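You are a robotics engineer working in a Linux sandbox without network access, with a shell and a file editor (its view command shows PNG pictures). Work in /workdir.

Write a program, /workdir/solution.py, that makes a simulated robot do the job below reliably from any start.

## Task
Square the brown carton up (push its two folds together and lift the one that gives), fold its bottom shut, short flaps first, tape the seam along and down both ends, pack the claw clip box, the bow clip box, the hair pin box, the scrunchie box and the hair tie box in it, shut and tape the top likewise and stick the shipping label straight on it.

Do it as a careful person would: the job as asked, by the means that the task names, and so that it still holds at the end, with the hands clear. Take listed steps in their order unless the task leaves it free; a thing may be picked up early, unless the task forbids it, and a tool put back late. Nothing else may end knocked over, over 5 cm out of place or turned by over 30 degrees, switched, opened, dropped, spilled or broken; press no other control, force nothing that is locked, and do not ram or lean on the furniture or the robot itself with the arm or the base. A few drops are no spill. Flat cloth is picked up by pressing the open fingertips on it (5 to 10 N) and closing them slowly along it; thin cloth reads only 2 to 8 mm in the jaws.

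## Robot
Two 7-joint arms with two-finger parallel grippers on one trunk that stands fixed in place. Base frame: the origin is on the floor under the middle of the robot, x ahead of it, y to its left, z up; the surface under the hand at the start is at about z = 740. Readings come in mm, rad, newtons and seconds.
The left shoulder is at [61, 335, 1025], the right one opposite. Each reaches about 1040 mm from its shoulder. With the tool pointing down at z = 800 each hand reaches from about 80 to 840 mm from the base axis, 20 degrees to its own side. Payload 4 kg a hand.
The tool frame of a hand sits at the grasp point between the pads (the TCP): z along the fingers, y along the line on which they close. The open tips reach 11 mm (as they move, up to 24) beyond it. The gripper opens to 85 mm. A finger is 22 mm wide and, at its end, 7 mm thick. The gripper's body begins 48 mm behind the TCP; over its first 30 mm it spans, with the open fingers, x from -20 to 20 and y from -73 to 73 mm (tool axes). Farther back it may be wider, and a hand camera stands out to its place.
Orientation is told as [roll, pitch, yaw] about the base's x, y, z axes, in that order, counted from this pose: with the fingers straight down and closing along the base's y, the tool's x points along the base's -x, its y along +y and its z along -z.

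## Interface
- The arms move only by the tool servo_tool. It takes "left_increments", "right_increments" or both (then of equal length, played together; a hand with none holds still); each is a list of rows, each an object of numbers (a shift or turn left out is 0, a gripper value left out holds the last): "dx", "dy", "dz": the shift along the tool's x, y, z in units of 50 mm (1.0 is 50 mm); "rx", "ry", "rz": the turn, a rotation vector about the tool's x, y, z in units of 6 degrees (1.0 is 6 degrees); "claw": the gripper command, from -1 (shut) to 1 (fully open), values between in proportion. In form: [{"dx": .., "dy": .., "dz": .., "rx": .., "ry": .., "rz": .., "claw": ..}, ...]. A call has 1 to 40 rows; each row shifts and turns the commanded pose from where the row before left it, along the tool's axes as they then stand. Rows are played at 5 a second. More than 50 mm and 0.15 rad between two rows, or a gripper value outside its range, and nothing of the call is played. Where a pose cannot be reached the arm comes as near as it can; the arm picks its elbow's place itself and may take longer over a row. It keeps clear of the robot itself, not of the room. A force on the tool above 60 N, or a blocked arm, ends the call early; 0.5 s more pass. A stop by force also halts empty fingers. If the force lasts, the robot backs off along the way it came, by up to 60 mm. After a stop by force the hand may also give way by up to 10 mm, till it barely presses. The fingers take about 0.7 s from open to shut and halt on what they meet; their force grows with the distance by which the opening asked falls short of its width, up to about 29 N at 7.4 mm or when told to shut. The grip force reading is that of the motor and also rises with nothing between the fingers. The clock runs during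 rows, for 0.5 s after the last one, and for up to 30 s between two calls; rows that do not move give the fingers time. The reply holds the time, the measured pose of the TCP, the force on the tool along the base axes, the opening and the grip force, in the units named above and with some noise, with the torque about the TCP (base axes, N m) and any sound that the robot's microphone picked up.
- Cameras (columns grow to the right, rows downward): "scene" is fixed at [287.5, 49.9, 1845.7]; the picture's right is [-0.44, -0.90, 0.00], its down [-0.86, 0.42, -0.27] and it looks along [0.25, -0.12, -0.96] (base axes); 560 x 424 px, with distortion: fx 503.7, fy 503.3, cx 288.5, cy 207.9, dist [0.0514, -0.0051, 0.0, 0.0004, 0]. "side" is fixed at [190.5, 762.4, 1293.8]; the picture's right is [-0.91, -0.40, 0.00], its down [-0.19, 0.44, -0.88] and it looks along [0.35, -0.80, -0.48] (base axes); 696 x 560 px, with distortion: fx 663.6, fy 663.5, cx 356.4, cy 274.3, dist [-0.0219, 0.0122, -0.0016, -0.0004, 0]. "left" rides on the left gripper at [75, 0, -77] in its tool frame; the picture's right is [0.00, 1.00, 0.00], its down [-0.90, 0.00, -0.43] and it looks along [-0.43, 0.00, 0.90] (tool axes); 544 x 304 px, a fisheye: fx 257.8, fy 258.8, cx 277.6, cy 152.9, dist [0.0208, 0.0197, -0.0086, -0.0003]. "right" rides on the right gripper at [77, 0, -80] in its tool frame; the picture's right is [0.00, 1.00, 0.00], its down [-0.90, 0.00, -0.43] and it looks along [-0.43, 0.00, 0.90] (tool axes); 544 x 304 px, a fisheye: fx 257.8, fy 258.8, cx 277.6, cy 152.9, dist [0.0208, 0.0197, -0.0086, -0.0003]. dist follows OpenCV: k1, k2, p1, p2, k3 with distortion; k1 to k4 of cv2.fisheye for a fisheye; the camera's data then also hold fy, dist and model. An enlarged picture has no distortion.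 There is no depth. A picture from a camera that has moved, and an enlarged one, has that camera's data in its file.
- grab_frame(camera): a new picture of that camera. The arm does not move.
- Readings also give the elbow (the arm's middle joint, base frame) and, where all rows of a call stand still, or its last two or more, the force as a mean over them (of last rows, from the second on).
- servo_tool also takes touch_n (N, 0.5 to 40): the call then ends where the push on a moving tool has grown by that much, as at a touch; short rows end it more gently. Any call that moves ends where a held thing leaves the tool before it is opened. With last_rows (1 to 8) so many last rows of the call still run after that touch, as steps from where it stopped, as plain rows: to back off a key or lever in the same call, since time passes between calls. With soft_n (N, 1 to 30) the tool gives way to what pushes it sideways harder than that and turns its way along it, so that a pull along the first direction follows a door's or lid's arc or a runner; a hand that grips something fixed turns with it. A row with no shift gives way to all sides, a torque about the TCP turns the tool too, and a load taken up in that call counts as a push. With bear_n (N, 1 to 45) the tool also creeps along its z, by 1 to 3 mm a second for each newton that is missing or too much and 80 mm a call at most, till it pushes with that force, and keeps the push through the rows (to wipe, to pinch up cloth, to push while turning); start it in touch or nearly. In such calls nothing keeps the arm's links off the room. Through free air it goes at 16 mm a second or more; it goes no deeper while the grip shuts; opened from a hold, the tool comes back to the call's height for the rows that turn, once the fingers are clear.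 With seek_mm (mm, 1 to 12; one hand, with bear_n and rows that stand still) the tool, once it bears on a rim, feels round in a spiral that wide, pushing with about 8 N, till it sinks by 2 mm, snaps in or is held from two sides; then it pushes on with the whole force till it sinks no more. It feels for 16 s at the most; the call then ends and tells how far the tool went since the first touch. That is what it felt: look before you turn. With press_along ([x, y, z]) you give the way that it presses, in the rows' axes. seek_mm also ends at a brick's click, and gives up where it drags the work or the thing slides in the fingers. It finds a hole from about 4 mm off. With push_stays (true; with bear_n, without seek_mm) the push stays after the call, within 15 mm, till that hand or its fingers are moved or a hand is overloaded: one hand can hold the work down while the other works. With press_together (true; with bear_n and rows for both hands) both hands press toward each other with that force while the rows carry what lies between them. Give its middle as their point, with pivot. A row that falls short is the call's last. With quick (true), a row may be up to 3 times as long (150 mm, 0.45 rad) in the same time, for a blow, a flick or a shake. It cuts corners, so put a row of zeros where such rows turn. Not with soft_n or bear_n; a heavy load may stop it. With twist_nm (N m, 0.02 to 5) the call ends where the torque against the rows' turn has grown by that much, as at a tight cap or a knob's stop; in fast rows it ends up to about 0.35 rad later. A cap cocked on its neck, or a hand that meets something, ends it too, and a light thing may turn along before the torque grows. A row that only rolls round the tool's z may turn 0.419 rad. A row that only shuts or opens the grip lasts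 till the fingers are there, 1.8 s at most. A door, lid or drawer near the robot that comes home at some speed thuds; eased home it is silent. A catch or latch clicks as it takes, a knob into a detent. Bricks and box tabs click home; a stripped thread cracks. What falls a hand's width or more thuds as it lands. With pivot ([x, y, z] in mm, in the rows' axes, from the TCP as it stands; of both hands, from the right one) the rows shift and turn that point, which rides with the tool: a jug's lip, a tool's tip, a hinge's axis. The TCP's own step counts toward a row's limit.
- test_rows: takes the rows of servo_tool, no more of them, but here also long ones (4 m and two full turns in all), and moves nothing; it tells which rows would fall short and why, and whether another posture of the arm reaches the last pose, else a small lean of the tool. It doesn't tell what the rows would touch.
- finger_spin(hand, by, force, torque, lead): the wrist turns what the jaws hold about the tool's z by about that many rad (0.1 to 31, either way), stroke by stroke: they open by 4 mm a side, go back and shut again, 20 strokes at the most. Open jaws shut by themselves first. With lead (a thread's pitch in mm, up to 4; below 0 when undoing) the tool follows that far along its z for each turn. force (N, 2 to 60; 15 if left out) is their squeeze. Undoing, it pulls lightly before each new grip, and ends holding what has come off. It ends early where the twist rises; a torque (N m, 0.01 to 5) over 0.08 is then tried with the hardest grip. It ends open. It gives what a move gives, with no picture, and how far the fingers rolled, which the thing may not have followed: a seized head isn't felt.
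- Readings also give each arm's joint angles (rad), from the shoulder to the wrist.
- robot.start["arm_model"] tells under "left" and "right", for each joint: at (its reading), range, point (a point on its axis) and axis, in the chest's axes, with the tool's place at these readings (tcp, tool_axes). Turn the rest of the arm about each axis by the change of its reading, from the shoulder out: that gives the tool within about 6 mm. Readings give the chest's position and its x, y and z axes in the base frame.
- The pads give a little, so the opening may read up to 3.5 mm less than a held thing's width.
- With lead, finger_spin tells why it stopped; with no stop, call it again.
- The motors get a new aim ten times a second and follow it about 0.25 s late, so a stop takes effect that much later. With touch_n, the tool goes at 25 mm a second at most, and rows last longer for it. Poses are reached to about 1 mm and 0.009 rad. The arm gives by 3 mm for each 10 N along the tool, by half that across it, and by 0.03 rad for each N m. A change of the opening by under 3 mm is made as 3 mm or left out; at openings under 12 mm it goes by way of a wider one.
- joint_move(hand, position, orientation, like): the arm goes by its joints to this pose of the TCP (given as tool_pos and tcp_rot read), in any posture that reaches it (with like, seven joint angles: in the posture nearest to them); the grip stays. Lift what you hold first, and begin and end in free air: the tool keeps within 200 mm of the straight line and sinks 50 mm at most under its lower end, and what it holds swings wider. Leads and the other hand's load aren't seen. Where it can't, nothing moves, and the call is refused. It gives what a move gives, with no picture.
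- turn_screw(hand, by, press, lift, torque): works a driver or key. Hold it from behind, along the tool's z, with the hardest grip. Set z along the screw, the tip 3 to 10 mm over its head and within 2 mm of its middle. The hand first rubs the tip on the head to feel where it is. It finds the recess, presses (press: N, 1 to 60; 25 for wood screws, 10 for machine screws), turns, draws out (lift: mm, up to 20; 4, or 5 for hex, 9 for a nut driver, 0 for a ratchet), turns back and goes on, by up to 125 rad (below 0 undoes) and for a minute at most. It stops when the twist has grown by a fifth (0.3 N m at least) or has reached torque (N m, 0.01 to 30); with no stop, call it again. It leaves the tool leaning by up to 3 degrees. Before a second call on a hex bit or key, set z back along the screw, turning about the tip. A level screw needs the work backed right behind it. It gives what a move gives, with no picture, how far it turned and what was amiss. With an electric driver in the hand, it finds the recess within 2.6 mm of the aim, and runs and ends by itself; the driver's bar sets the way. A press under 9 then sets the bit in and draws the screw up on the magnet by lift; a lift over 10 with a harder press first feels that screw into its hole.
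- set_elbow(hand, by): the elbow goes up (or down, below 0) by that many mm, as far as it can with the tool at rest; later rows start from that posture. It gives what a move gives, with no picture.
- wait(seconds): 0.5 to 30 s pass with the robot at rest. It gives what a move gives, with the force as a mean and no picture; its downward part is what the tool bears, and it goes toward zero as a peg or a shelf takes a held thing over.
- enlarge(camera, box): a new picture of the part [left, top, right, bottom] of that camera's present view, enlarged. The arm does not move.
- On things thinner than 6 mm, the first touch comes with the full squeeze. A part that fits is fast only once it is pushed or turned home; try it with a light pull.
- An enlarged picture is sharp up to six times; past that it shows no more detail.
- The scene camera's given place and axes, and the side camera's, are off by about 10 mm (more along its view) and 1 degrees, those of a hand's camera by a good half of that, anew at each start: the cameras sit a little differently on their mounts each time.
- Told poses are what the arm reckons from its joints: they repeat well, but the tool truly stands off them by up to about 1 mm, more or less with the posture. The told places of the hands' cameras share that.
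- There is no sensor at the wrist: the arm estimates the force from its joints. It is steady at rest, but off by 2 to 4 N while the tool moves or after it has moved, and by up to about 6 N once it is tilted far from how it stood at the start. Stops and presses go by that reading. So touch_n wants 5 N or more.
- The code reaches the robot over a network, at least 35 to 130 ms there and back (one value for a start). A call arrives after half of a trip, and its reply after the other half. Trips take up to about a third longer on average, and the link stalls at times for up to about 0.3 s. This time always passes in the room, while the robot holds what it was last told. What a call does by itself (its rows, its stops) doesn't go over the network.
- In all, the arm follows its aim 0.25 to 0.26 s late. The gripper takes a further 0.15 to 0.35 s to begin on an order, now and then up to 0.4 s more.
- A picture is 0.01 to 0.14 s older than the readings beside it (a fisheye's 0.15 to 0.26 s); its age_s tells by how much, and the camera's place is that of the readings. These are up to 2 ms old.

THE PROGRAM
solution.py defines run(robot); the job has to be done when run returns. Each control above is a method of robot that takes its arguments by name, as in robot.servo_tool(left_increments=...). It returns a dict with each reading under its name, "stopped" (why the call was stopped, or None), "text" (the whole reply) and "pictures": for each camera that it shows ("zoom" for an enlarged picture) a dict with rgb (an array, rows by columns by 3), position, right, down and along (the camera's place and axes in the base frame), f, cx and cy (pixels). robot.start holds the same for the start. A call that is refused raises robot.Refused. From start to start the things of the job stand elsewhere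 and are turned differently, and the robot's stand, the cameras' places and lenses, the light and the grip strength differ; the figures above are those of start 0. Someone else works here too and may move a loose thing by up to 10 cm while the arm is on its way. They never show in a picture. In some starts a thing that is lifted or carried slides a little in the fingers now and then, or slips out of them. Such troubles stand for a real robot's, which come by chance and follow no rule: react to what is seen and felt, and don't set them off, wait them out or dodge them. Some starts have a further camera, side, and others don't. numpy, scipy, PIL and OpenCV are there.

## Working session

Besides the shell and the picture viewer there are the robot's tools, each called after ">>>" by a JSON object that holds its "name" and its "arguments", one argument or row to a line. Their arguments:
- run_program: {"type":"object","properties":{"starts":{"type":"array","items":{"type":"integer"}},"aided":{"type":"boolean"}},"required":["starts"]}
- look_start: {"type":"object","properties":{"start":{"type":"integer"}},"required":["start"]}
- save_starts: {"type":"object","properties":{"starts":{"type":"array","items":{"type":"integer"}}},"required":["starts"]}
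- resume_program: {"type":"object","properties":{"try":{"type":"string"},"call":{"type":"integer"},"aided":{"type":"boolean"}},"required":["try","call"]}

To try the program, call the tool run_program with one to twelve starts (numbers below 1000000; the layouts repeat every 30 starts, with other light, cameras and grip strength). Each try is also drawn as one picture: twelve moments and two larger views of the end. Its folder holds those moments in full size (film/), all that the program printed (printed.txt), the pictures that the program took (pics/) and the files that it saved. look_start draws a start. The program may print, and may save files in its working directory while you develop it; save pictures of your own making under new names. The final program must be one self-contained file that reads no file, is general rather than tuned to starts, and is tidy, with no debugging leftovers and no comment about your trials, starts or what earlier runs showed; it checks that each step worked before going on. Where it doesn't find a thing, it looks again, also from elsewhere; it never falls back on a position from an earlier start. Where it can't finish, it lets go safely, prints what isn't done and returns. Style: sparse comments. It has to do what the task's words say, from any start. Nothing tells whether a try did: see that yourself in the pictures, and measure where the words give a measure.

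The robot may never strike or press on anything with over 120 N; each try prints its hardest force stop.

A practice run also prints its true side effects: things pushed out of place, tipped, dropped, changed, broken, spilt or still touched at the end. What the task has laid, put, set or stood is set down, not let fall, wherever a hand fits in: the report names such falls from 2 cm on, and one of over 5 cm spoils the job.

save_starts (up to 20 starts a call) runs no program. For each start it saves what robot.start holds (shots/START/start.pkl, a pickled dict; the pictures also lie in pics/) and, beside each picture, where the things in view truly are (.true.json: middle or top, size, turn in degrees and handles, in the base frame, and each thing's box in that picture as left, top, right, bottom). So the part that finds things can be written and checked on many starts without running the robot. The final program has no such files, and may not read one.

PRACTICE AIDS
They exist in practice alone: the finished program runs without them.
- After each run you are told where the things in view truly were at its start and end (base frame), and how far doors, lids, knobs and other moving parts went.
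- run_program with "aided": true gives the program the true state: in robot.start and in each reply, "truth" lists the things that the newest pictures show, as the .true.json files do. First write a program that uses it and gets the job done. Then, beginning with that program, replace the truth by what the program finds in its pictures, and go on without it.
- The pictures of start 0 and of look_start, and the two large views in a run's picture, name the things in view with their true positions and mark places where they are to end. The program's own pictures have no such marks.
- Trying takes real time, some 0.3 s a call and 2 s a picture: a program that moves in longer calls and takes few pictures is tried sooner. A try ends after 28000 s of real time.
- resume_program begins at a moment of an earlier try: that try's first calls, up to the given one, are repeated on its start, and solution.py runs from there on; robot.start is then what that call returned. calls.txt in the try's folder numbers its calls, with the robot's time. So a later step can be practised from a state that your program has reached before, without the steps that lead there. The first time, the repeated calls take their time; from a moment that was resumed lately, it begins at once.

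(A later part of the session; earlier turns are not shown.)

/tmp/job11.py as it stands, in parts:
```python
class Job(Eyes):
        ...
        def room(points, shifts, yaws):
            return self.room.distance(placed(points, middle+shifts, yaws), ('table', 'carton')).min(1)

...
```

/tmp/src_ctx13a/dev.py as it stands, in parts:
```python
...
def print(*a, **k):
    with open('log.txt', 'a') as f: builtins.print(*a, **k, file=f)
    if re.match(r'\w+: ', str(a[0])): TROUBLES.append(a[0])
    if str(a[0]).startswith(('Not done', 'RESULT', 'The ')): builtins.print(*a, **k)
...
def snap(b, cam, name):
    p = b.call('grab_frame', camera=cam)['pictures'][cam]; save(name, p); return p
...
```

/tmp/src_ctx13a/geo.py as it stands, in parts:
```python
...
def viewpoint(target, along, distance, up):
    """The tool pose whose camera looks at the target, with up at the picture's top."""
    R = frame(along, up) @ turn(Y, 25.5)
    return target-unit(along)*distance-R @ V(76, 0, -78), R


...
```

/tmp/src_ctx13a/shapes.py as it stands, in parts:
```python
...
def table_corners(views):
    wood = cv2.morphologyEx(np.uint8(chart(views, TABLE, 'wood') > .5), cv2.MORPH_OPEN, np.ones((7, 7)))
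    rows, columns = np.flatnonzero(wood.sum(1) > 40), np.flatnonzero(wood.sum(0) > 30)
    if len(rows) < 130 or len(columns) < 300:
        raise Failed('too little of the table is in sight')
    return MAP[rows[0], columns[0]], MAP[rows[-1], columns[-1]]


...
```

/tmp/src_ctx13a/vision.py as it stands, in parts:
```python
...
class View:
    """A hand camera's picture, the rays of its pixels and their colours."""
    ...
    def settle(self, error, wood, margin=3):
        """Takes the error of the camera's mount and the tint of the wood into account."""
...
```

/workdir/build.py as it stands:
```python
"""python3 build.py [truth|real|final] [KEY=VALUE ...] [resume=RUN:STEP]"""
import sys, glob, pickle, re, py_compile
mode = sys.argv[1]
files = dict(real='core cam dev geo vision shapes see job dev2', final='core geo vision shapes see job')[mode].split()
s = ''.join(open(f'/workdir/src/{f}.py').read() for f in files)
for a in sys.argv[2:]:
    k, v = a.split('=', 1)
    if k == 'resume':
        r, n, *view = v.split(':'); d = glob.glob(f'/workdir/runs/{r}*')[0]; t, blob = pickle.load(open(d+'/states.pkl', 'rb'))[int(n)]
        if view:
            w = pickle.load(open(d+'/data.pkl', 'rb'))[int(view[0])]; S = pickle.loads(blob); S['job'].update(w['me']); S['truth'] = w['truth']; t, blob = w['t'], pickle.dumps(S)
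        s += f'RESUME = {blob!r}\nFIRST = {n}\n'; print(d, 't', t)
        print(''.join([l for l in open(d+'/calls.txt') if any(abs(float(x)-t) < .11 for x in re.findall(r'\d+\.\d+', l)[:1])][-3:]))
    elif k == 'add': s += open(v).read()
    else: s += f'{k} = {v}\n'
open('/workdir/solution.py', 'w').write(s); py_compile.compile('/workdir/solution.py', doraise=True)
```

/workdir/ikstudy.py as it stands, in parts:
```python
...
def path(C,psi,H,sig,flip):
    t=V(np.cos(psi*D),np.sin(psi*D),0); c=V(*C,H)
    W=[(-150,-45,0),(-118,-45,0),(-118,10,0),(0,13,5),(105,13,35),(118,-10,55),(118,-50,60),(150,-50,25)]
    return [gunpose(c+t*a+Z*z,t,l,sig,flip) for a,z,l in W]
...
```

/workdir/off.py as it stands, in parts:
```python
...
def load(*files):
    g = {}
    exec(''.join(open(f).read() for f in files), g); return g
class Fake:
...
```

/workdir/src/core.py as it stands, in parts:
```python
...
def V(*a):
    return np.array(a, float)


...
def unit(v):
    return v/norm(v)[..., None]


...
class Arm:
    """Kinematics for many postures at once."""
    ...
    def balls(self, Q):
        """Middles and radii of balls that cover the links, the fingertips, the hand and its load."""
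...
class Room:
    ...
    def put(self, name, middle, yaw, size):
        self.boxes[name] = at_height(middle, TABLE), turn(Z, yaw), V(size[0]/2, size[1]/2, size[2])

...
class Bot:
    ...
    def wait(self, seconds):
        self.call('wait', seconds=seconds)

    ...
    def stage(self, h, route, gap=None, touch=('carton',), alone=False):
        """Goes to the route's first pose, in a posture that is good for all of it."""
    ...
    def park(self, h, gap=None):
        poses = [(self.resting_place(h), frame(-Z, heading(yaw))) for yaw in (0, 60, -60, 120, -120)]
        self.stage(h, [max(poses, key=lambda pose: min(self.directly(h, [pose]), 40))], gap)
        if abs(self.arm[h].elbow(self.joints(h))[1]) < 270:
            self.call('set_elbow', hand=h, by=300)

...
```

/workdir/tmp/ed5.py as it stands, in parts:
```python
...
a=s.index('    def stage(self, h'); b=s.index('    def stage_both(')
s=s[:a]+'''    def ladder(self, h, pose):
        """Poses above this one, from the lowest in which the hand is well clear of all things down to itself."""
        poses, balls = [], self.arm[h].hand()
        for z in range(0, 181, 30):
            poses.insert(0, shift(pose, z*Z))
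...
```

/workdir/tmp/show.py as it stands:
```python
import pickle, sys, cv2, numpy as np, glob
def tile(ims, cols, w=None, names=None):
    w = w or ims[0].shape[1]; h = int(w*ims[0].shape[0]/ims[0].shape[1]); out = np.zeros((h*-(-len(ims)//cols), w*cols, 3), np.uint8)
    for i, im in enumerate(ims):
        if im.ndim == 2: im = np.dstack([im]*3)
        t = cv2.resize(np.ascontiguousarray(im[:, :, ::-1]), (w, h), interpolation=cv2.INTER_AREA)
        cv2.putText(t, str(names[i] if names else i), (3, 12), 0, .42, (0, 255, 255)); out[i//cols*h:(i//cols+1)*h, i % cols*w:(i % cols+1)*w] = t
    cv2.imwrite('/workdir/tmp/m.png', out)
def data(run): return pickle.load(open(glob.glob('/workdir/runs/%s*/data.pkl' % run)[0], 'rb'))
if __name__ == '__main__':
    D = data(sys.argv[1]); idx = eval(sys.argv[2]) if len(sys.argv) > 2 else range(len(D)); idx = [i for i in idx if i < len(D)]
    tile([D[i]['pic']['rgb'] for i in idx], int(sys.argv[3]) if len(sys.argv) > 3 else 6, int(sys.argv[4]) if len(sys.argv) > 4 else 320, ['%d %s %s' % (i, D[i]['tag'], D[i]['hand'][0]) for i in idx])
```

```bash
cd /workdir && grep -n -B22 -A3 "155 N" runs/075_start134/log.txt | cut -c1-200 | head -40; grep -n -B12 -A2 "STOP" runs/075_start135/log.txt | cut -c1-200 | head -70
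```

```text
153-    jm l [ 199.   89. 1290.] [ 0.5 -0.3  0.1  1.6  2.5 -1.7  0. ]
154-    jm l [ 472.  139. 1000.] [-0.4  0.3 -0.4  2.3  1.7 -0.7 -0. ]
155-    jm r [ 359. -150. 1145.] [ 0.3  0.   0.2  1.6  2.7 -1.5 -2. ]
156-    jm r [ 172.    2. 1206.] [ 0.2 -0.1 -0.4  1.7  2.4 -1.6 -1.2]
157-    jm r [ 351.  -51. 1127.] [-0.1  0.2 -0.2  1.9  2.1 -1.5 -0.4]
158-    jm r [ 475. -204. 1000.] [-0.4  0.5  0.   2.2  1.8 -1.3  0.4]
159-    confirm carton [1,1,0] 0.97
160-turn_carton t=1042 l[2,-1,-3] r[0,-1,3] lbf=94 ltf=2 lw=89 rbf=90 rtf=2 rw=89 | c[578,-29,787] y-90 t90
161-    jm r [ 516. -257. 1079.] [ 0.   0.5  0.4  1.3  2.5 -1.7 -1.8]
162-    jm r [ 430. -378. 1110.] [ 0.8  0.3  1.3  1.5  2.9 -1.5 -2.7]
163-    set_elbow
164-    see_carton @68 roll 270 [500,-31] yaw -90 shear 89 flaps [1,2,0,1] err [-1,0] -0.0 true 89 [2,2,0,1] [97]
165-#7 spread the top flaps t=1055
166-    see_carton @69 roll 270 [500,-30] yaw -90 shear 89 flaps [2,2,0,1] err [-1,0] -0.1 true 89 [2,2,0,1] [96]
167-    jm l [ 621.  167. 1532.] [ 0.3 -0.   0.3  1.4  1.8 -0.6 -1.6]
168-    jm l [ 310.  604. 1784.] [ 0.1 -0.5  0.6  1.3  0.9 -0.1 -1.4]
169-    jm l [ 619.  451. 1363.] [ 0.1 -0.1  0.3  1.6  0.1  0.4 -1.2]
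170-    jm l [ 495.  138. 1000.] [ 0.2  0.3  0.1  1.9 -0.7  0.8 -1.1]
171-    jm r [ 752.  -80. 1424.] [ 0.8  0.4  0.9  1.   2.2 -0.8 -2.6]
172-    jm r [ 688.   54. 1743.] [ 0.7  0.6  0.7  0.4  1.4 -0.  -2.5]
173-    OTHER POSTURE right [ 0.5  0.6  0.4  0.7  0.8  0.5 -2.2] [ 0.3  0.6  0.3  0.8  0.5  0.8 -2.1]
174-    jm r [ 861. -318. 1250.] [ 0.3  0.6  0.3  0.8  0.5  0.8 -2.1]
175:    STOP stopped (right hand): the force on the tool passed its limit at 155 N (the readi t=1085 [2.3, 0.7, -2.3] [-7.7, 2.6, -4.4]
176-turn_carton t=1085 l[2,1,-2] r[-8,3,-4] bw=91 lbf=94 ltf=2 lw=89 rtf=2 | c[578,-29,787] y-90 t90
177-spread_long_flaps t=1085 l[2,1,-2] r[-8,3,-4] bw=91 lbf=94 ltf=2 lw=89 rtf=2 | c[578,-29,787] y-90 t90
178:spread_long_flaps: stopped (right hand): the force on the tool passed its limit at 155 N (the readings are from after the stop); the commanded pose is now the measured one
179-    see_carton @70 roll 270 [500,-29] yaw -90 shear 89 flaps [2,2,0,1] err [-1,1] -0.0 true 89 [2,2,0,1] [96]
180-    confirm carton [0,1,0] 0.95
181-turn_carton t=1125 l[3,0,-3] r[-1,-3,0] lbf=94 ltf=1 lw=89 rbf=90 rtf=2 rw=89 | c[555,-86,787] y-136 t90
49-    jm r [ 430. -400. 1110.] [ 0.8  0.3  1.4  1.5  2.8 -1.6 -2.6]
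50-    set_elbow
51-    jm l [ 567. -121. 1503.] [ 0.4  0.4  0.1  1.1  1.4 -1.  -1.8]
52-    jm l [ 300.   82. 1946.] [ 0.7 -0.   0.1  0.7  0.9 -0.2 -1.7]
53-    jm l [ 583. -102. 1561.] [ 1.   0.2  0.2  0.9  0.5  0.6 -1.3]
54-    jm l [ 445. -120. 1126.] [ 1.3  0.5  0.4  1.   0.2  1.4 -1. ]
55-    see_carton @26 roll 90 [480,-118] yaw -91 shear 90 flaps [0,0,1,1] err [0,1] 0.3 true 91 [0,0,0,0] [93]
56-#3 fold the short bottom flaps t=368
57-    see_carton @27 roll 90 [480,-118] yaw -91 shear 90 flaps [0,0,1,1] err [0,1] 0.1 true 91 [0,0,0,0] [92]
58-    jm r [ 732. -277. 1298.] [ 0.4  0.3  0.7  1.3  2.2 -0.8 -2.6]
59-    OTHER POSTURE right [ 0.1  0.3  0.3  1.3  1.5 -0.3 -2.2] [ 0.1  0.3  0.3  1.1  1.4 -0.1 -2.4]
60-    jm r [ 804. -370. 1528.] [ 0.1  0.3  0.3  1.1  1.4 -0.1 -2.4]
61:    STOP stopped (right hand): the force on the tool passed its limit at 76 N (the readin t=384 [-1.6, 2.7, -1.9] [-0.7, 0.7, 1.3]
62-turn_carton t=384 l[-2,3,-2] r[-1,1,1] bw=89 lw=91 | c[403,-119,861] y-91 t90
63-fold_short_flaps t=384 l[-2,3,-2] r[-1,1,1] bw=89 lw=91 | c[403,-119,861] y-91 t90
64-fold_short_flaps: stopped (right hand): the force on the tool passed its limit at 76 N (the readings are from after the stop); the commanded pose is now the measured one
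65-    jm r [ 710. -295. 1219.] [ 0.5  0.3  0.9  1.4  2.1 -1.  -2.4]
66-    jm r [ 430. -400. 1110.] [ 0.9  0.4  1.5  1.5  2.7 -1.6 -2.5]
67-    set_elbow
68-    set_elbow
69-    jm r [ 485. -373. 1148.] [ 0.7  0.2  1.2  1.4  2.8 -1.5 -2.6]
70-    jm r [ 430. -400. 1110.] [ 0.8  0.3  1.4  1.5  2.8 -1.6 -2.6]
71-    set_elbow
72-    see_carton @28 roll 90 [480,-119] yaw -91 shear 91 flaps [0,0,1,1] err [0,0] 0.1 true 91 [0,0,0,0] [92]
73-    jm r [ 767. -274. 1366.] [ 0.4  0.3  0.7  1.1  2.2 -0.8 -2.5]
74-    OTHER POSTURE right [ 0.2  0.4  0.5  1.1  1.8 -0.5 -2. ] [ 0.2  0.5  0.5  0.7  1.5 -0.  -2.1]
75-    jm r [ 810. -340. 1658.] [ 0.2  0.5  0.5  0.7  1.5 -0.  -2.1]
76:    STOP stopped (right hand): the force on the tool passed its limit at 74 N (the readin t=424 [-1.3, 1.7, -1.9] [-3.3, -0.8, -4.8]
77-turn_carton t=424 l[-1,2,-2] r[-3,-1,-5] bw=89 lw=91 | c[403,-119,861] y-91 t90
78-fold_short_flaps t=424 l[-1,2,-2] r[-3,-1,-5] bw=89 lw=91 | c[403,-119,861] y-91 t90
--
211-    jm r [ 374. -494. 1050.] [ 0.  -0.3  0.5  2.2  0.   0.6  1.4]
212-    jm r [ 370. -523.  973.] [-0.5  0.   0.   2.2  0.2  0.6  2. ]
213-    jm r [ 360. -531.  888.] [-1.   0.3 -0.5  2.1  0.3  0.7  2.5]
214-    confirm hair pin box [-1,1,0] 0.98
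215-    confirm carton [2,0,0] 0.91
216-    see_carton @81 roll 270 [489,-126] yaw -120 shear 89 flaps [1,1,-27,-31] err [0,-1] 0.2 true 89 [1,0,-27,-32] [89]
217-pack t=1203 l[0,2,-1] r[0,2,-1] bbf=90 btf=-32 bw=91 ftf=-27 ltf=1 lw=89 rw=89 | c[556,-162,787] y-120 t90
218-#11 pack the scrunchie box t=1203
219-    see_carton @82 roll 270 [489,-126] yaw -120 shear 89 flaps [1,1,-27,-31] err [0,-1] 0.3 true 89 [1,0,-27,-32] [89]
220-    see_box @83 [472,-497,761] up [0,0,10] err [1,0,0] 0 tilt 0 [98]
221-    confirm scrunchie box [-1,-1,0] 0.87
222-    confirm carton [3,0,0] 0.89
223:    STOP stopped in row 34 (right hand): the force on the tool changed by as much as was  t=1237 [-0.6, 0.5, 0.1] [-1.3, 0.3, 2.6]
224-    see_carton @86 roll 270 [489,-126] yaw -120 shear 89 flaps [1,1,-27,-31] err [0,-1] 0.3 true 89 [1,0,-27,-32] [90]
225-pack t=1245 l[1,1,1] r[0,2,1] bbf=90 btf=-32 bw=91 ftf=-27 ltf=1 lw=89 rw=89 | c[556,-162,787] y-120 t90
226-#12 pack the hair tie box t=1245
227-    see_carton @87 roll 270 [490,-126] yaw -120 shear 89 flaps [1,1,-27,-32] err [1,-1] 0.3 true 89 [1,0,-27,-32] [91]
228-    see_box @88 [408,-586,758] up [0,0,10] err [1,-1,0] -0 tilt 0 [98]
229-    jm r [ 204. -437.  950.] [0.2 0.  0.8 2.2 0.  1.2 1. ]
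230-    jm r [ 416. -579.  897.] [-0.3  0.5  0.3  1.8 -0.1  0.9  1.4]
231-    confirm hair tie box [0,1,0] 0.98
232-    confirm carton [-1,1,0] 0.94
233-    see_carton @91 roll 270 [490,-126] yaw -120 shear 89 flaps [1,1,-23,-32] err [1,-1] 0.1 true 89 [1,0,-27,-32] [89]
234-pack t=1294 l[0,2,-1] r[0,2,0] btf=-32 bw=91 ftf=-27 ltf=1 lw=89 rbf=90 rw=89 | c[556,-162,787] y-120 t90
235-#13 fold the short top flaps t=1294
236-    see_carton @92 roll 270 [489,-126] yaw -120 shear 88 flaps [2,0,-29,-31] err [0,-1] -0.4 true 89 [1,0,-27,-32] [90]
237-    jm l [ 768.   69. 1552.] [ 0.   0.6 -1.1  0.6 -1.9 -0.8 -2. ]
238:    STOP stopped (left hand): the arm was blocked; the commanded pose is now the measured t=1306 [-0.6, 1.8, -5.3] [-0.2, -0.3, 0.0]
239-fold_short_flaps t=1306 l[-1,2,-5] r[0,0,0] btf=-32 bw=91 ftf=-27 rbf=90 rw=89 | c[556,-162,787] y-120 t90
240-fold_short_flaps: stopped (left hand): the arm was blocked; the commanded pose is now the measured one
```

```bash
cd /workdir && ls runs/075_start134 runs/075_start134/film | head -40; cat runs/075_start134/printed.txt | cut -c1-300; awk '$0 ~ /10(7[5-9]|8[0-9])\./' runs/075_start134/calls.txt | cut -c1-300
```

```text
runs/075_start134:
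calls.txt
data.pkl
elbow.txt
film
film.png
log.txt
pics
printed.txt
solution.py
states.pkl

runs/075_start134/film:
00_0s.png
01_48s.png
02_100s.png
03_170s.png
04_273s.png
05_445s.png
06_686s.png
07_846s.png
08_1043s.png
09_1293s.png
10_1591s.png
11_1884s.png
RESULT 1698 s real, 3 troubles: square_up: no room beside the folds; spread_long_flaps: stopped (right hand): the force on the tool passed ; spread_long_flaps: a long flap does not stay open
518 1075.7 s servo_tool
519 1079.6 s joint_move
520 1082.8 s joint_move
521 1085.3 s joint_move
522 1086.9 s wait
```

```bash
cd /workdir && cat off.py | head -40; grep -h "survey @" runs/075_start134/log.txt runs/075_start135/log.txt | cut -c1-120; cat > tmp/q.py <<'EOF'
import sys; sys.path.insert(0,'/workdir')
from off import *
G = load('src/core.py'); globals().update(G)
A = pickle.load(open('/workdir/tmp/layouts.pkl', 'rb'))
for k,h,q in ((14,'right',[0.5,0.6,0.4,0.7,0.8,0.5,-2.2]),(15,'right',[0.1,0.3,0.3,1.3,1.5,-0.3,-2.2]),(15,'right',[0.2,0.4,0.5,1.1,1.8,-0.5,-2.0]),(15,'left',[0,0.6,-1.1,0.6,-1.9,-0.8,-2.])):
    f=Fake(k); a=Arm(f.start,h); B,r=a.balls(V(*q)[None]); print(k,h,A[k]['edges']); print(np.c_[B[0],r].round().astype(int).tolist())
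    print({n:np.round(t['centre']).tolist() for n,t in A[k].items() if 'leaflet' in n})
EOF
python3 tmp/q.py
```

```text
import pickle, json, sys, types
def load(*files):
    g = {}
    exec(''.join(open(f).read() for f in files), g); return g
class Fake:
    class Refused(Exception): pass
    def __init__(s, k): s.start = pickle.load(open(f'/workdir/shots/{k}/start.pkl', 'rb'))
def truth(k):
    import glob
    T = {}
    for f in sorted(glob.glob(f'/workdir/shots/{k}/pics/*.true.json')):
        for t in json.load(open(f))['things']: T[t['name']] = t
    return T
    survey @0+12 edge 297 wall -593 mounts [array([ 2. , -1.9,  5.6, -0.5,  0.4, -0.2]), array([ -3.3,  -0.2, -11.5,  -0
    survey @0+12 edge 198 wall -692 mounts [array([ 6.4, -2.4, -5.2, -0.6, -0.2, -0. ]), array([ 2.8, -6.3, -2.8, -0.8, 
14 right (np.float64(292.0), np.float64(-588.0), np.float64(636.0))
[[189, -266, 1232, 58], [273, -220, 1371, 60], [370, -195, 1401, 52], [467, -170, 1432, 52], [564, -144, 1462, 58], [646, -160, 1464, 50], [729, -176, 1466, 48], [868, -203, 1470, 52], [764, -173, 1464, 47], [803, -204, 1428, 30], [806, -177, 1508, 30], [752, -261, 1495, 21], [703, -227, 1485, 35]]
{'carton leaflet': [792.0, 62.0, 873.0]}
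15 right (np.float64(220.0), np.float64(-708.0), np.float64(524.0))
[[136, -328, 1266, 58], [186, -323, 1426, 60], [289, -341, 1424, 52], [393, -358, 1422, 52], [496, -376, 1420, 58], [579, -367, 1418, 50], [662, -357, 1417, 48], [804, -341, 1414, 52], [695, -348, 1408, 47], [742, -383, 1391, 30], [736, -315, 1439, 30], [709, -401, 1484, 21], [652, -392, 1464, 35]]
{'carton leaflet': [713.0, -112.0, 873.0]}
15 right (np.float64(220.0), np.float64(-708.0), np.float64(524.0))
[[159, -316, 1257, 58], [225, -303, 1411, 60], [326, -326, 1423, 52], [428, -349, 1434, 52], [529, -373, 1445, 58], [611, -355, 1437, 50], [692, -338, 1430, 48], [831, -308, 1416, 52], [724, -331, 1416, 47], [776, -363, 1422, 30], [759, -281, 1423, 30], [739, -328, 1509, 21], [683, -340, 1489, 35]]
{'carton leaflet': [713.0, -112.0, 873.0]}
15 left (np.float64(220.0), np.float64(-708.0), np.float64(524.0))
[[200, 337, 1235, 58], [293, 339, 1375, 60], [362, 285, 1433, 52], [432, 231, 1490, 52], [501, 178, 1547, 58], [582, 160, 1537, 50], [664, 142, 1526, 48], [801, 112, 1509, 52], [699, 145, 1523, 47], [734, 130, 1475, 30], [743, 122, 1558, 30], [684, 52, 1515, 21], [636, 89, 1524, 35]]
{'carton leaflet': [713.0, -112.0, 873.0]}
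```

View /workdir/runs/075_start135/film/04_273s.png

```text
The path /workdir/runs/075_start135/film/04_273s.png does not exist. Please provide a valid path.
```

```bash
cd /workdir && ls runs/075_start135/film; python3 - <<'EOF'
from PIL import Image
import glob
f=sorted(glob.glob('/workdir/runs/075_start135/film/*'))
print(Image.open(f[4]).size)
EOF
cat tmp/tl.py
```

```text
00_0s.png
01_48s.png
02_86s.png
03_167s.png
04_286s.png
05_398s.png
06_613s.png
07_809s.png
08_999s.png
09_1237s.png
10_1446s.png
11_1706s.png
(640, 400)
import sys, glob, cv2; sys.path.insert(0, '/workdir/tmp')
from show import tile
fs = [f for p in sys.argv[3:] for f in sorted(glob.glob(p))]
tile([cv2.imread(f)[:, :, ::-1] for f in fs], int(sys.argv[1]), int(sys.argv[2]), [f.split('/')[-1][:-4] for f in fs])
```

View /workdir/runs/075_start135/film/05_398s.png

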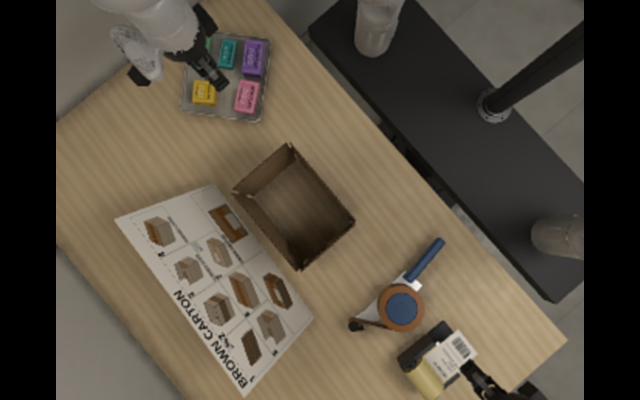

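```bash
cd /workdir && cat src/vision.py src/shapes.py; cat tmp/vt.py | head -40
```

```text
# Hue and its tolerance, least and most strength of colour, all told from the grey that goes with the table's wood.
COLOURS = {'grey': (0, 360, -1, .15), 'white': (0, 360, -1, .15), 'wood': (8, 25, .15, .4), 'card': (5, 11, .4, 9), 'tape': (2, 11, .75, 9),
           'blue': (182, 14, .25, 9), 'claw clip box': (233, 25, .17, 9), 'bow clip box': (-53, 25, .15, 9),
           'hair pin box': (156, 14, .25, 9), 'scrunchie box': (22, 8, .5, 9), 'hair tie box': (118, 22, .14, 9)}
MAP_CORNER, MAP_CELL = V(120, -860, 0), 3.
MAP = MAP_CORNER+MAP_CELL*np.moveaxis(np.mgrid[:340, :560, :1][..., 0], 0, -1)


def block(x, y, z):
    return V(*[(a, b, c) for a in x for b in y for c in z])


def cuboid(size):
    return block(*np.outer(size, (-.5, .5)))


def drum(x, y, radius, z):
    return V(*[(x+radius*np.cos(a), y+radius*np.sin(a), c) for a in np.arange(32)*np.pi/16 for c in z])


def ramp(x, width):
    return np.clip(.5+x/width, 0, 1)


class View:
    """A hand camera's picture, the rays of its pixels and their colours."""

    def __init__(self, picture, pose, gap):
        self.rgb, self.pose, self.gap = picture['rgb'], pose, gap
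        self.told = picture['position'], np.column_stack([picture[k] for k in ('right', 'down', 'along')])
        self.focus, self.centre, self.bend = V(picture['f'], picture['fy']), V(picture['cx'], picture['cy']), V(*picture['dist'])
        self.local = self.unbend(np.dstack(np.indices(self.rgb.shape[:2])[::-1]))
        r, g, b = np.log(cv2.GaussianBlur(np.float32(self.rgb), (0, 0), .8)+3).transpose(2, 0, 1)
        self.light, self.tint = (r+g+b)/3, r-b+1j*(g-(r+b)/2)
        self.bright = ramp(self.light-np.percentile(self.light, 80)+.5, .3)
        self.settle(np.zeros(6), 0, 30)

    def unbend(self, pixels):
        d = (pixels-self.centre)/self.focus
        angles = np.linspace(0, 1.3, 200)
        r = norm(d)[..., None]+1e-9
        angle = np.interp(r, angles*np.polyval([*self.bend[::-1], 1], angles**2), angles)
        return np.concatenate([d/r*np.sin(angle), np.cos(angle)], -1)

    def mounted(self, error):
        p, R = self.told
        return p+R @ error[:3], R @ Rotation.from_rotvec(error[3:]*DEG).as_matrix()

    def settle(self, error, wood, margin=3):
        """Takes the error of the camera's mount and the tint of the wood into account."""
        self.place, self.axes = self.mounted(error)
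        self.rays = np.float32(self.local @ self.axes.T)
        colour = self.tint-wood+(.28+.04j)
        self.hue, self.strength = np.angle(colour)/DEG, np.abs(colour)
        half, (p, R) = self.gap/2, self.pose
        finger = block((-11, 11), (half, half+13), (-20, tip_reach(self.gap))), np.r_[block((-14, 14), (half, half+25), [-18]), block((-20, 20), (0, half/5+62), [-55])]
        self.clear = self.outside([p+(part*(1, side, 1)) @ R.T for part in finger for side in (1, -1)], self.rays) > margin
        self.clear &= self.light > 2.5

    def within(self, low, high):
        """The same view, without what lies beyond the table's corners."""
        part = copy(self)
        spots = (self.place+self.rays*(TABLE-self.place[2])/np.minimum(self.rays[..., 2:], -.01))[..., :2]
        part.clear = self.clear & np.all((spots > low[:2]+8) & (spots < high[:2]-8), -1)
        return part

    def outside(self, parts, rays):
        """How many pixels each ray passes outside of these convex parts."""
        nearest = np.inf
        for part in parts:
            d = unit(part-self.place)
            flat = d @ frame(d.mean(0), self.axes[:, 0]+.3*self.axes[:, 1])
            rim = d[cv2.convexHull(np.float32(flat[:, :2]/flat[:, 2:]), returnPoints=False)[:, 0]]
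            normals = np.cross(np.roll(rim, -1, 0), rim)
            nearest = np.minimum(nearest, (np.float32(unit(normals)) @ rays.reshape(-1, 3).T).max(0))
        return self.focus[0]*nearest.reshape(rays.shape[:-1])

    def share(self, *colours):
        total = np.zeros(self.hue.shape)
        for colour in colours:
            hue, tolerance, least, most = COLOURS[colour]
            total += np.minimum.reduce([ramp(tolerance-np.abs(wrap(self.hue-hue)), 6), ramp(self.strength-least, .1),
                                        ramp(most-self.strength, .1), self.bright+(colour != 'white')])
        return np.minimum(total, 1)

    def pixels(self, P):
        d = (P-self.place) @ self.axes
        r = norm(d[..., :2])[..., None]+1e-9
        angle = np.minimum(np.arctan2(r, d[..., 2:]), 1.3)
        return np.float32(self.centre+self.focus*d[..., :2]/r*angle*np.polyval([*self.bend[::-1], 1], angle**2))

    def sample(self, image, P):
        return cv2.remap(np.float32(image), self.pixels(P).reshape(len(P), -1, 2), None, cv2.INTER_LINEAR).reshape(P.shape[:-1])


def wood_tint(views):
    """On the table, the wood's tint lies between that of grey things and that of card."""
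    spots = MAP[100:220:4, 110:430:4]+TABLE*Z
    tints = np.concatenate([(v.sample(v.tint.real, spots)+1j*v.sample(v.tint.imag, spots))[v.sample(v.clear, spots) == 1] for v in views])
    tints = tints[np.abs(tints.real-np.median(tints.real)) < .1]
    return np.median(tints.real)+1j*np.median(tints.imag)


def chart(views, z, *colours):
    """A map of how much of these colours the views show at the height z."""
    total = weight = 0
    for v in views:
        steep = v.clear*np.maximum(-v.rays[..., 2], 0)**4
        total, weight = total+v.sample(v.share(*colours)*steep, MAP+z*Z), weight+v.sample(steep, MAP+z*Z)
    return total/(weight+.005)


def patches(mask):
    """The area, middle, yaw and width of each patch on a map."""
    mask = cv2.morphologyEx(cv2.morphologyEx(np.uint8(mask), cv2.MORPH_CLOSE, np.ones((3, 3))), cv2.MORPH_OPEN, np.ones((3, 3)))
    found = []
    for outline in cv2.findContours(mask, cv2.RETR_EXTERNAL, cv2.CHAIN_APPROX_SIMPLE)[0]:
        a, b, c, _ = MAP_CORNER+MAP_CELL*np.c_[cv2.boxPoints(cv2.minAreaRect(outline))[:, ::-1], np.zeros(4)]
        found.append((cv2.contourArea(outline)*MAP_CELL**2, (a+c)/2, bearing(max(a-b, c-b, key=norm)), min(norm(a-b), norm(c-b))))
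    return found


def largest(views, z, *colours):
    found = patches(chart(views, z, *colours) > .5)
    if not found:
        raise Failed(f'no {colours[0]} in sight')
    return max(found, key=lambda patch: patch[0])


def fit(views, layers, model, guess, spread, warp=None):
    """Moves a model until its outlines lie on those in the views; also tells how well they agree.

    The model gives convex parts for each layer; a layer names its own colours and those that surely aren't its.
    """
    sheets = []
    for v in views:
        for k, (own, foreign) in enumerate(layers):
            seen = v.share(*own)
            sheets.append((v, k, seen, v.clear & (seen+v.share(*foreign) > .6)))

    def outside(x, all_rays):
        parts = model(x)
        return [v.outside(warp(x, v, parts[k]) if warp else parts[k], rays) for (v, k, _, _), rays in zip(sheets, all_rays)]

    def near_outlines(x, width):
        step, picked = max(1, int(width/2)), []
        thinned, size = np.s_[::step, ::step], 2*int(2.5*width/step)+1
        for (v, _, seen, known), far in zip(sheets, outside(x, [s[0].rays[thinned] for s in sheets])):
            band = (cv2.morphologyEx(np.uint8(far < .7), cv2.MORPH_GRADIENT, np.ones((size, size))) > 0) & known[thinned]
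            skip = band.sum()//1500+1
            picked.append((v.rays[thinned][band][::skip], seen[thinned][band][::skip], np.full(band.sum(), step*skip**.5)[::skip]))
        rays, seen, weights = zip(*picked)
        return rays, np.concatenate(seen), np.concatenate(weights)

    def misfit(x, rays, seen, width):
        return .5-.5*np.tanh(np.concatenate(outside(x, rays))/width)-seen

    x = guess = V(*guess)
    for width in (10, 10, 5, 2.5, 1.2):
        rays, seen, weights = near_outlines(x, width)
        for _ in range(4):
            costs = V(*[np.r_[misfit(y, rays, seen, width)*weights/(3*width**.5), (y-guess)/spread] for y in [x, *(x+.05*np.eye(len(x)))]])
            step = np.linalg.lstsq((costs[1:]-costs[0]).T/.05, costs[0], rcond=None)[0]
            x = x-step/max(1, np.abs(step).max()/(2*width))
    rays, seen, _ = near_outlines(x, 2.4)
    far = np.concatenate(outside(x, rays))
    wrong = np.abs((far < 0)-seen)[np.abs(far) > 2]
    return x, 1-(wrong.sum()+20)/(len(wrong)+40)


ANY = tuple(COLOURS)
ON_TABLE, FALLEN, TUMBLED = V(99, 99, .01, .01, .01, 30), V(99, 99, 1, .6, .6, 30), V(99, 99, 30, 20, 20, 30)
IN_FINGERS = V(30, .7, 30, .5, 6, .5)
OPEN = np.zeros(4)
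GOOD = .82


def carton_parts(place, yaw, roll, shear, flaps):
    """Flaps holds the angles of the short and the long pair on the side that is being worked on."""
    side, walls, parts = V(np.cos(shear*DEG), 0, np.sin(shear*DEG)), [], []
    bottom, top = (flaps, OPEN) if roll < 180 else (OPEN+90, flaps)
    for k, sign in enumerate((-1, 1, -1, 1)):
        along, half, hinge, out, middle = (side, 75, 41.7, np.cross(Y, side), 105*X) if k < 2 else (X, 105, 45.5, Z, 75*side)
        out, middle = sign*out, sign*(middle+1.75*out)
        walls.append(middle+cuboid((2*half+1.7, 2*hinge, 3.5)) @ V(along, Y, out))
        for end, angle in ((-Y, bottom[k]*DEG), (Y, top[k]*DEG)):
            c, s = np.cos(angle), np.sin(angle)
            parts.append(middle+hinge*end+block((3-half, half-3), (0, 75.7), (-1.75, 1.75)) @ V(along, c*end-s*out, s*end+c*out))
    height = {90: 121, 270: 47.5}.get(roll, 3.5+75*side[2])
    R = turn(Z, yaw) @ turn(X, -roll)
    return [at_height(place, TABLE+height)+part @ R.T for part in [np.concatenate(walls)]+parts]


def fit_carton(views, place, axis, roll, shear, flaps):
    x, agree = fit(views, [(('card',), ('grey', 'wood', 'blue'))], lambda x: [carton_parts(x, x[2], roll, x[3], x[4:])],
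                   (*place[:2], bearing(axis), shear, *flaps), V(99, 99, 30, 1.5 if roll else 30, 5, 5, 10, 10))
    return (at_height(x, TABLE), heading(x[2]), roll, x[3], x[4:]), agree*(x[3] < 120)


def search_carton(views, place, axis, rolls, shear, flaps):
    yield fit_carton(views, place, axis, rolls[0], shear, flaps)
    _, middle, yaw, _ = largest(views, TABLE+1.2*shear, 'card')
    for roll in dict.fromkeys(rolls):
        shapes = [(angle, OPEN) for angle in (2, 35, 65, 88)] if roll == 0 else [(88, OPEN)]
        if roll % 180:
            shapes += [(88, V(90, 90, angle, angle)) for angle in (0, 50, 90)]
            shapes.sort(key=lambda shape: norm(shape[1]-flaps))
        for shape in shapes:
            for turned in (0, wrap(yaw-bearing(axis), 90)):
                yield fit_carton(views, middle, turn(Z, turned) @ axis, roll, *shape)


def fit_mount(views):
    """Finds how a camera sits on its mount, and the flat carton with it, from the carton's outline."""

    def remounted(x, view, parts):
        p, R = view.mounted(x[3:])
        return [view.place+(part-p) @ R @ view.axes.T for part in parts]

    _, middle, yaw, _ = largest(views, TABLE, 'card')
    return fit(views, [(('card',), ANY)], lambda x: [carton_parts(x, x[2], 0, 2, OPEN)],
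               (*middle[:2], wrap(yaw+90, 180)-90, *[0]*6), V(99, 99, 30, 8, 8, 12, .8, .8, .8), remounted)


def fit_body(views, layers, parts, pose, spread=ON_TABLE, axes=np.eye(3)):
    """Spread tells how far the pose may shift along these axes and turn about them."""

    def moved(x):
        return pose[0]+axes @ x[:3], Rotation.from_rotvec(axes @ x[3:]*DEG).as_matrix() @ pose[1]

    def model(x):
        p, R = moved(x)
        return [[p+part @ R.T for part in layer] for layer in parts]

    x, agree = fit(views, layers, model, np.zeros(6), spread)
    return moved(x), agree


def fit_box(views, name, pose, spread=ON_TABLE):
    return fit_body(views, [((name,), ANY)], [[cuboid(BOXES[name])]], pose, spread)


def fit_label(views, pose, axes=np.eye(3)):
    return fit_body(views, [(('white',), ('wood', 'card'))], [[cuboid((100, 70, .2))]], pose, ON_TABLE, axes)


GUN_HANDLE, GUN_ROLL = block((-294, -165), (19, 41), (-15, 15)), drum(-102, 56, 54.3, (-25, 25))
GUN_NOSE = np.r_[drum(0, 0, 12.5, (-25, 25)), block([-102], (2, 4), (-25, 25))]
# How the gun can come to lie: its turn about the handle, the rise of its nose, and the handle's height.
GUN_LIES = (0, 0, 29), (180, 6, 21), (-90, -25, 131), (-90, 20, 34), (90, 6, 17)


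def fit_gun(views, pose, spread=ON_TABLE, axes=np.eye(3), ground='wood'):
    """The roll's outside is glossy and may mirror the ground, so it need not show its colour."""
    facing = unit(views[0].place-pose[0]-pose[1] @ GUN_ROLL.mean(0)) @ pose[1][:, 2]
    hub, face = [drum(-102, 56, radius, [25.3*np.sign(facing)]) for radius in (37.6, 54.3)]
    parts = [[GUN_HANDLE, hub], [GUN_HANDLE, face]] if abs(facing) > .5 else [[GUN_HANDLE], [GUN_HANDLE, GUN_ROLL, GUN_NOSE]]
    layers = (('blue',), (ground, 'tape')), ((), (ground,)), (('blue', 'tape'), ())
    return fit_body(views, layers, parts+[[GUN_HANDLE, GUN_ROLL, GUN_NOSE]], pose, spread, axes)


def best_fit(fits, enough=.92):
    """The first of these fits that agrees well with the pictures, or else the best."""
    best = None, 0
    with suppress(Failed):
        for found in fits:
            best = max(best, found, key=lambda pair: pair[1])
            if best[1] > enough:
                break
    return best


def search_box(views, name, floor_at):
    _, middle, yaw, _ = largest(views, TABLE+25, name)
    for spread in (ON_TABLE, TUMBLED)[:len(views)]:
        for lying in (np.eye(3), turn(X, 90), turn(Z, 90) @ turn(Y, 90)):
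            pose = at_height(middle, floor_at(middle)+np.abs(lying[2]) @ BOXES[name]/2), turn(Z, yaw) @ lying
            yield fit_box(views, name, pose, spread)


def search_gun(views):
    for over, rise, height in GUN_LIES:
        handles = [(middle, yaw+way) for area, middle, yaw, width in patches(chart(views, TABLE+height+14, 'blue') > .4)
                   if area > 900 and width < 50 for way in (0, 180)]
        rolls = chart(views, TABLE+50, 'blue', 'tape', 'card')
        handles.sort(key=lambda h: -rolls[norm(MAP-h[0]-135*heading(h[1])) < 60].sum())
        for handle, yaw in handles[:2]:
            R = turn(Z, yaw) @ turn(Y, -rise) @ turn(X, over)
            yield fit_gun(views, (at_height(handle, TABLE+height)-R @ GUN_HANDLE.mean(0), R), FALLEN if over else ON_TABLE)


def search_label(views):
    found = [patch for patch in patches(chart(views, LABEL_HEIGHT, 'white') > .5) if patch[1][1] > 0 and 2000 < patch[0] < 12000]
    for _, middle, yaw, _ in sorted(found, key=lambda patch: abs(patch[0]-6500))[:4]:
        yield fit_label(views, (at_height(middle, LABEL_HEIGHT), turn(Z, wrap(yaw, 180))))


def table_corners(views):
    wood = cv2.morphologyEx(np.uint8(chart(views, TABLE, 'wood') > .5), cv2.MORPH_OPEN, np.ones((7, 7)))
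    rows, columns = np.flatnonzero(wood.sum(1) > 40), np.flatnonzero(wood.sum(0) > 30)
    if len(rows) < 130 or len(columns) < 300:
        raise Failed('too little of the table is in sight')
    return MAP[rows[0], columns[0]], MAP[rows[-1], columns[-1]]


def find_tray(views):
    boxes = largest(views, TABLE+25, *BOXES)[1]
    for area, middle, yaw, _ in patches(chart(views, TABLE+10, 'grey', *BOXES) > .5):
        if 34000 < area < 56000 and norm(middle-boxes) < 130:
            return middle, yaw
    raise Failed('no tray in sight')


def find_leaflet(views):
    """The leaflet's pose stands at the middle of its lower edge, with y toward its back."""
    parts = [[cuboid((420, 2, 318)) @ turn(X, -33).T+V(0, 87, 133), block((-210, 210), (0, 190), (0, 2))]]
    labels = cv2.connectedComponents(np.uint8(chart(views, TABLE, 'grey') > .6))[1]
    paper = MAP[labels == 1+np.bincount(labels.ravel(), minlength=2)[1:].argmax()]
    left, right = [paper[np.argmin(paper @ V(1, slope, 0))] for slope in (-.35, .35)]
    return fit_body(views, [(('grey',), ('wood',))], parts, (at_height((left+right)/2, TABLE), turn(Z, bearing(right-left))))


def stands_out(view, spots, aside):
    """How much the colour at each spot differs from that on both sides of it."""

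    def colour(steps):
        around = spots[:, None]+np.outer(steps, aside)
        return np.stack([view.sample(image, around).mean(1) for image in (view.tint.real, view.tint.imag, view.light)], 1)

    middle = colour(np.arange(-8, 9, 2))
    return np.minimum(*[norm(middle-colour(side*np.arange(42, 59, 2))) for side in (1, -1)])
import sys, time, os; sys.path[:0]=['tmp','.']
from show import *
from off import load
G=load('src/core.py','src/geo.py','src/vision.py',*(['src/shapes.py'] if os.path.exists('src/shapes.py') else [])); G['DEBUG']=1; G['DBG']={}; globals().update(G)
np.set_printoptions(precision=1, suppress=True, linewidth=200)
RUNS=[f[5:].split('/')[0] for f in sorted(glob.glob('runs/05[5-9]*/data.pkl'))]
def raw(d): return View(d['pic'],d['pose'],d['gap'])
def flat_truth(T):
    c=T['brown carton']; return V(*(V(*c['centre'])+75*heading(c['yaw']))[:2],c['yaw'])
def cal(run, show=False):
    f='tmp/cal_%s.pkl'%run
    if not os.path.exists(f):
        D=data(run); C={}; x0=flat_truth(D[11]['truth'])
        for h in HANDS:
            vs=[raw(d) for d in D if d['tag']=='survey' and d['hand']==h]; w=wood_tint(vs)
            vs+=[raw(d) for d in D[12:15] if d['hand']==h and np.abs(flat_truth(d['truth'])-x0).max()<.1 and 'brown carton' in d['seen']]
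            [v.settle(np.zeros(6),w,25) for v in vs]
            x,q=fit_mount(vs); C[h]=x[3:],w
            if show: print(len(vs),x[:3]-x0,x[3:],'%.3f'%q,end=' | ')
        pickle.dump(C,open(f,'wb'))
    return pickle.load(open(f,'rb'))
def view(d,C):
    v=raw(d); v.settle(*C[d['hand']]); return v
def overlay(v,parts,colour=(0,255,0),im=None,k=2):
    im=cv2.resize(np.uint8(np.clip(v.rgb*1.4,0,255)),None,fx=k,fy=k,interpolation=cv2.INTER_CUBIC) if im is None else im
    D=cv2.resize(np.float32(v.outside(parts,v.rays)),None,fx=k,fy=k); im[np.abs(D)<.3]=colour; return im
def carton_truth(d):
    T=d['truth']; c=T['brown carton']; roll=d['me']['roll']; n='brown carton '; side='bottom' if roll<180 else 'top'
    if not all(n+k in T for k in ('back wall','left wall')): return None
    m=(V(*c['centre'])+T[n+'back wall']['centre'])/2; yaw=c['yaw']
    if roll in (90,270): yaw=bearing(d['me']['axis'])+wrap(yaw-bearing(d['me']['axis']),180)
    return V(m[0],m[1],yaw,T[n+'left wall']['now'],*[T.get(n+k+' '+side+' flap',{'now':0})['now'] for k in ('left','right','front','back')])
```

```bash
cd /workdir && cat > tmp/far.py <<'EOF'
import sys, glob; sys.path[:0]=['tmp','.']
from off import *
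import numpy as np
G=load('src/core.py','src/geo.py','src/vision.py','src/shapes.py'); globals().update(G)
A = pickle.load(open('/workdir/tmp/layouts.pkl', 'rb'))
done=set()
for f in sorted(glob.glob('runs/0[5-7]*/data.pkl'))[::-1]:
    k=int(f.split('start')[1].split('/')[0])%30
    if k in done: continue
    D=pickle.load(open(f,'rb'))
    S=[d for d in D if d['tag']=='survey']
    if len(S)<12 or len(D)<14: continue
    M=D[len(S)]['me']['mount']; done.add(k)
    vs=[]
    for d in S[-12:]:
        v=View(d['pic'],d['pose'],d['gap']); v.settle(*M[d['hand']]); vs.append(v)
    near,far=table_corners(vs)
    L=A[k].get('carton leaflet')
    print(k,np.round(A[k]['edges']),near[:2],far[:2],'depth',far[0]-near[0],'leaflet',L and (L['centre'][0],L['yaw']))
EOF
python3 tmp/far.py | sort -n
```

```text
0 [ 332. -708.  548.] [ 348. -692.] [1137.  541.] depth 789.0 leaflet (np.float64(832.0), -90)
1 [ 196. -668.  560.] [ 192. -695.] [999. 541.] depth 807.0 leaflet (733.0, -77.0)
2 [ 208. -668.  588.] [ 198. -644.] [999. 595.] depth 801.0 leaflet (692.0, -87.0)
3 [ 256. -704.  520.] [ 249. -695.] [1047.  541.] depth 798.0 leaflet (757.0, -87.0)
4 [ 336. -680.  576.] [ 348. -695.] [1137.  544.] depth 789.0 leaflet (np.float64(836.0), -90)
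5 [ 264. -572.  664.] [ 297. -593.] [1101.  649.] depth 804.0 leaflet (np.float64(764.0), -90)
6 [ 260. -648.  616.] [ 246. -644.] [1047.  592.] depth 801.0 leaflet (np.float64(760.0), -90)
7 [ 300. -532.  708.] [ 297. -542.] [1098.  697.] depth 801.0 leaflet (799, -91)
8 [ 304. -588.  612.] [ 297. -593.] [1101.  649.] depth 804.0 leaflet (np.float64(804.0), -90)
9 [ 256. -604.  656.] [ 246. -593.] [1050.  640.] depth 804.0 leaflet (764.0, -97.0)
10 [ 260. -644.  608.] [ 249. -644.] [1047.  595.] depth 798.0 leaflet (np.float64(760.0), -90)
11 [ 396. -556.  692.] [ 399. -545.] [1137.  691.] depth 738.0 leaflet (np.float64(896.0), -90)
12 [ 372. -696.  516.] [ 348. -692.] [1137.  544.] depth 789.0 leaflet (np.float64(872.0), -90)
13 [ 236. -600.  584.] [ 249. -590.] [1047.  643.] depth 798.0 leaflet (776.0, -86.0)
14 [ 292. -588.  636.] [ 297. -593.] [1098.  649.] depth 801.0 leaflet (np.float64(792.0), -90)
15 [ 220. -708.  524.] [ 198. -692.] [1002.  544.] depth 804.0 leaflet (713.0, -94.0)
16 [ 264. -580.  636.] [ 297. -593.] [1098.  649.] depth 801.0 leaflet (np.float64(764.0), -90)
17 [ 240. -656.  584.] [ 249. -644.] [1047.  592.] depth 798.0 leaflet (np.float64(740.0), -90)
18 [ 340. -612.  640.] [ 348. -593.] [1137.  649.] depth 789.0 leaflet (np.float64(840.0), -90)
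19 [ 348. -672.  552.] [ 345. -689.] [1137.  544.] depth 792.0 leaflet (np.float64(848.0), -90)
20 [ 404. -716.  536.] [ 399. -692.] [1137.  544.] depth 738.0 leaflet (np.float64(904.0), -90)
21 [ 216. -596.  416.] [ 198. -593.] [999. 646.] depth 801.0 leaflet (742.0, -82.0)
22 [ 296. -700.  536.] [ 297. -692.] [1098.  547.] depth 801.0 leaflet (np.float64(796.0), -90)
23 [ 296. -760.  556.] [ 297. -692.] [1098.  547.] depth 801.0 leaflet (np.float64(796.0), -90)
24 [ 304. -568.  668.] [ 297. -545.] [1101.  697.] depth 804.0 leaflet (816.0, -88.0)
25 [ 324. -764.  472.] [ 345. -743.] [1137.  493.] depth 792.0 leaflet (np.float64(824.0), -90)
26 [ 360. -732.  528.] [ 348. -692.] [1137.  544.] depth 789.0 leaflet (np.float64(860.0), -90)
27 [ 216. -732.  508.] [ 195. -746.] [996. 493.] depth 801.0 leaflet (np.float64(716.0), -90)
28 [ 240. -572.  712.] [ 246. -542.] [1047.  697.] depth 801.0 leaflet (np.float64(740.0), -90)
29 [ 344. -620.  596.] [ 348. -644.] [1137.  595.] depth 789.0 leaflet (np.float64(844.0), -90)
```

```bash
cd /workdir && cat > exp/up.py <<'EOF'

def run(robot):
    b = Job(robot)
    b.room.put('things', V(560, 0, 0), 0, (700, 1500, 110))
    b.park('right', 85)
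    for n, (p, along) in enumerate(((V(330, 250, 1200), V(1, -.3, .25)), (V(330, 0, 1250), V(1, -.3, .25)), (V(330, 330, 1200), V(.6, 1, .1)))):
        pose = viewpoint(p+300*unit(along), along, 300, Z)
        try:
            b.stage('left', [pose], 85, ())
            b.wait(.5)
            snap(b, 'left', 'up%d' % n)
        except Failed as e: print('RESULT', e)
EOF
python3 build.py real add=exp/up.py
```

```text
(no output)
```

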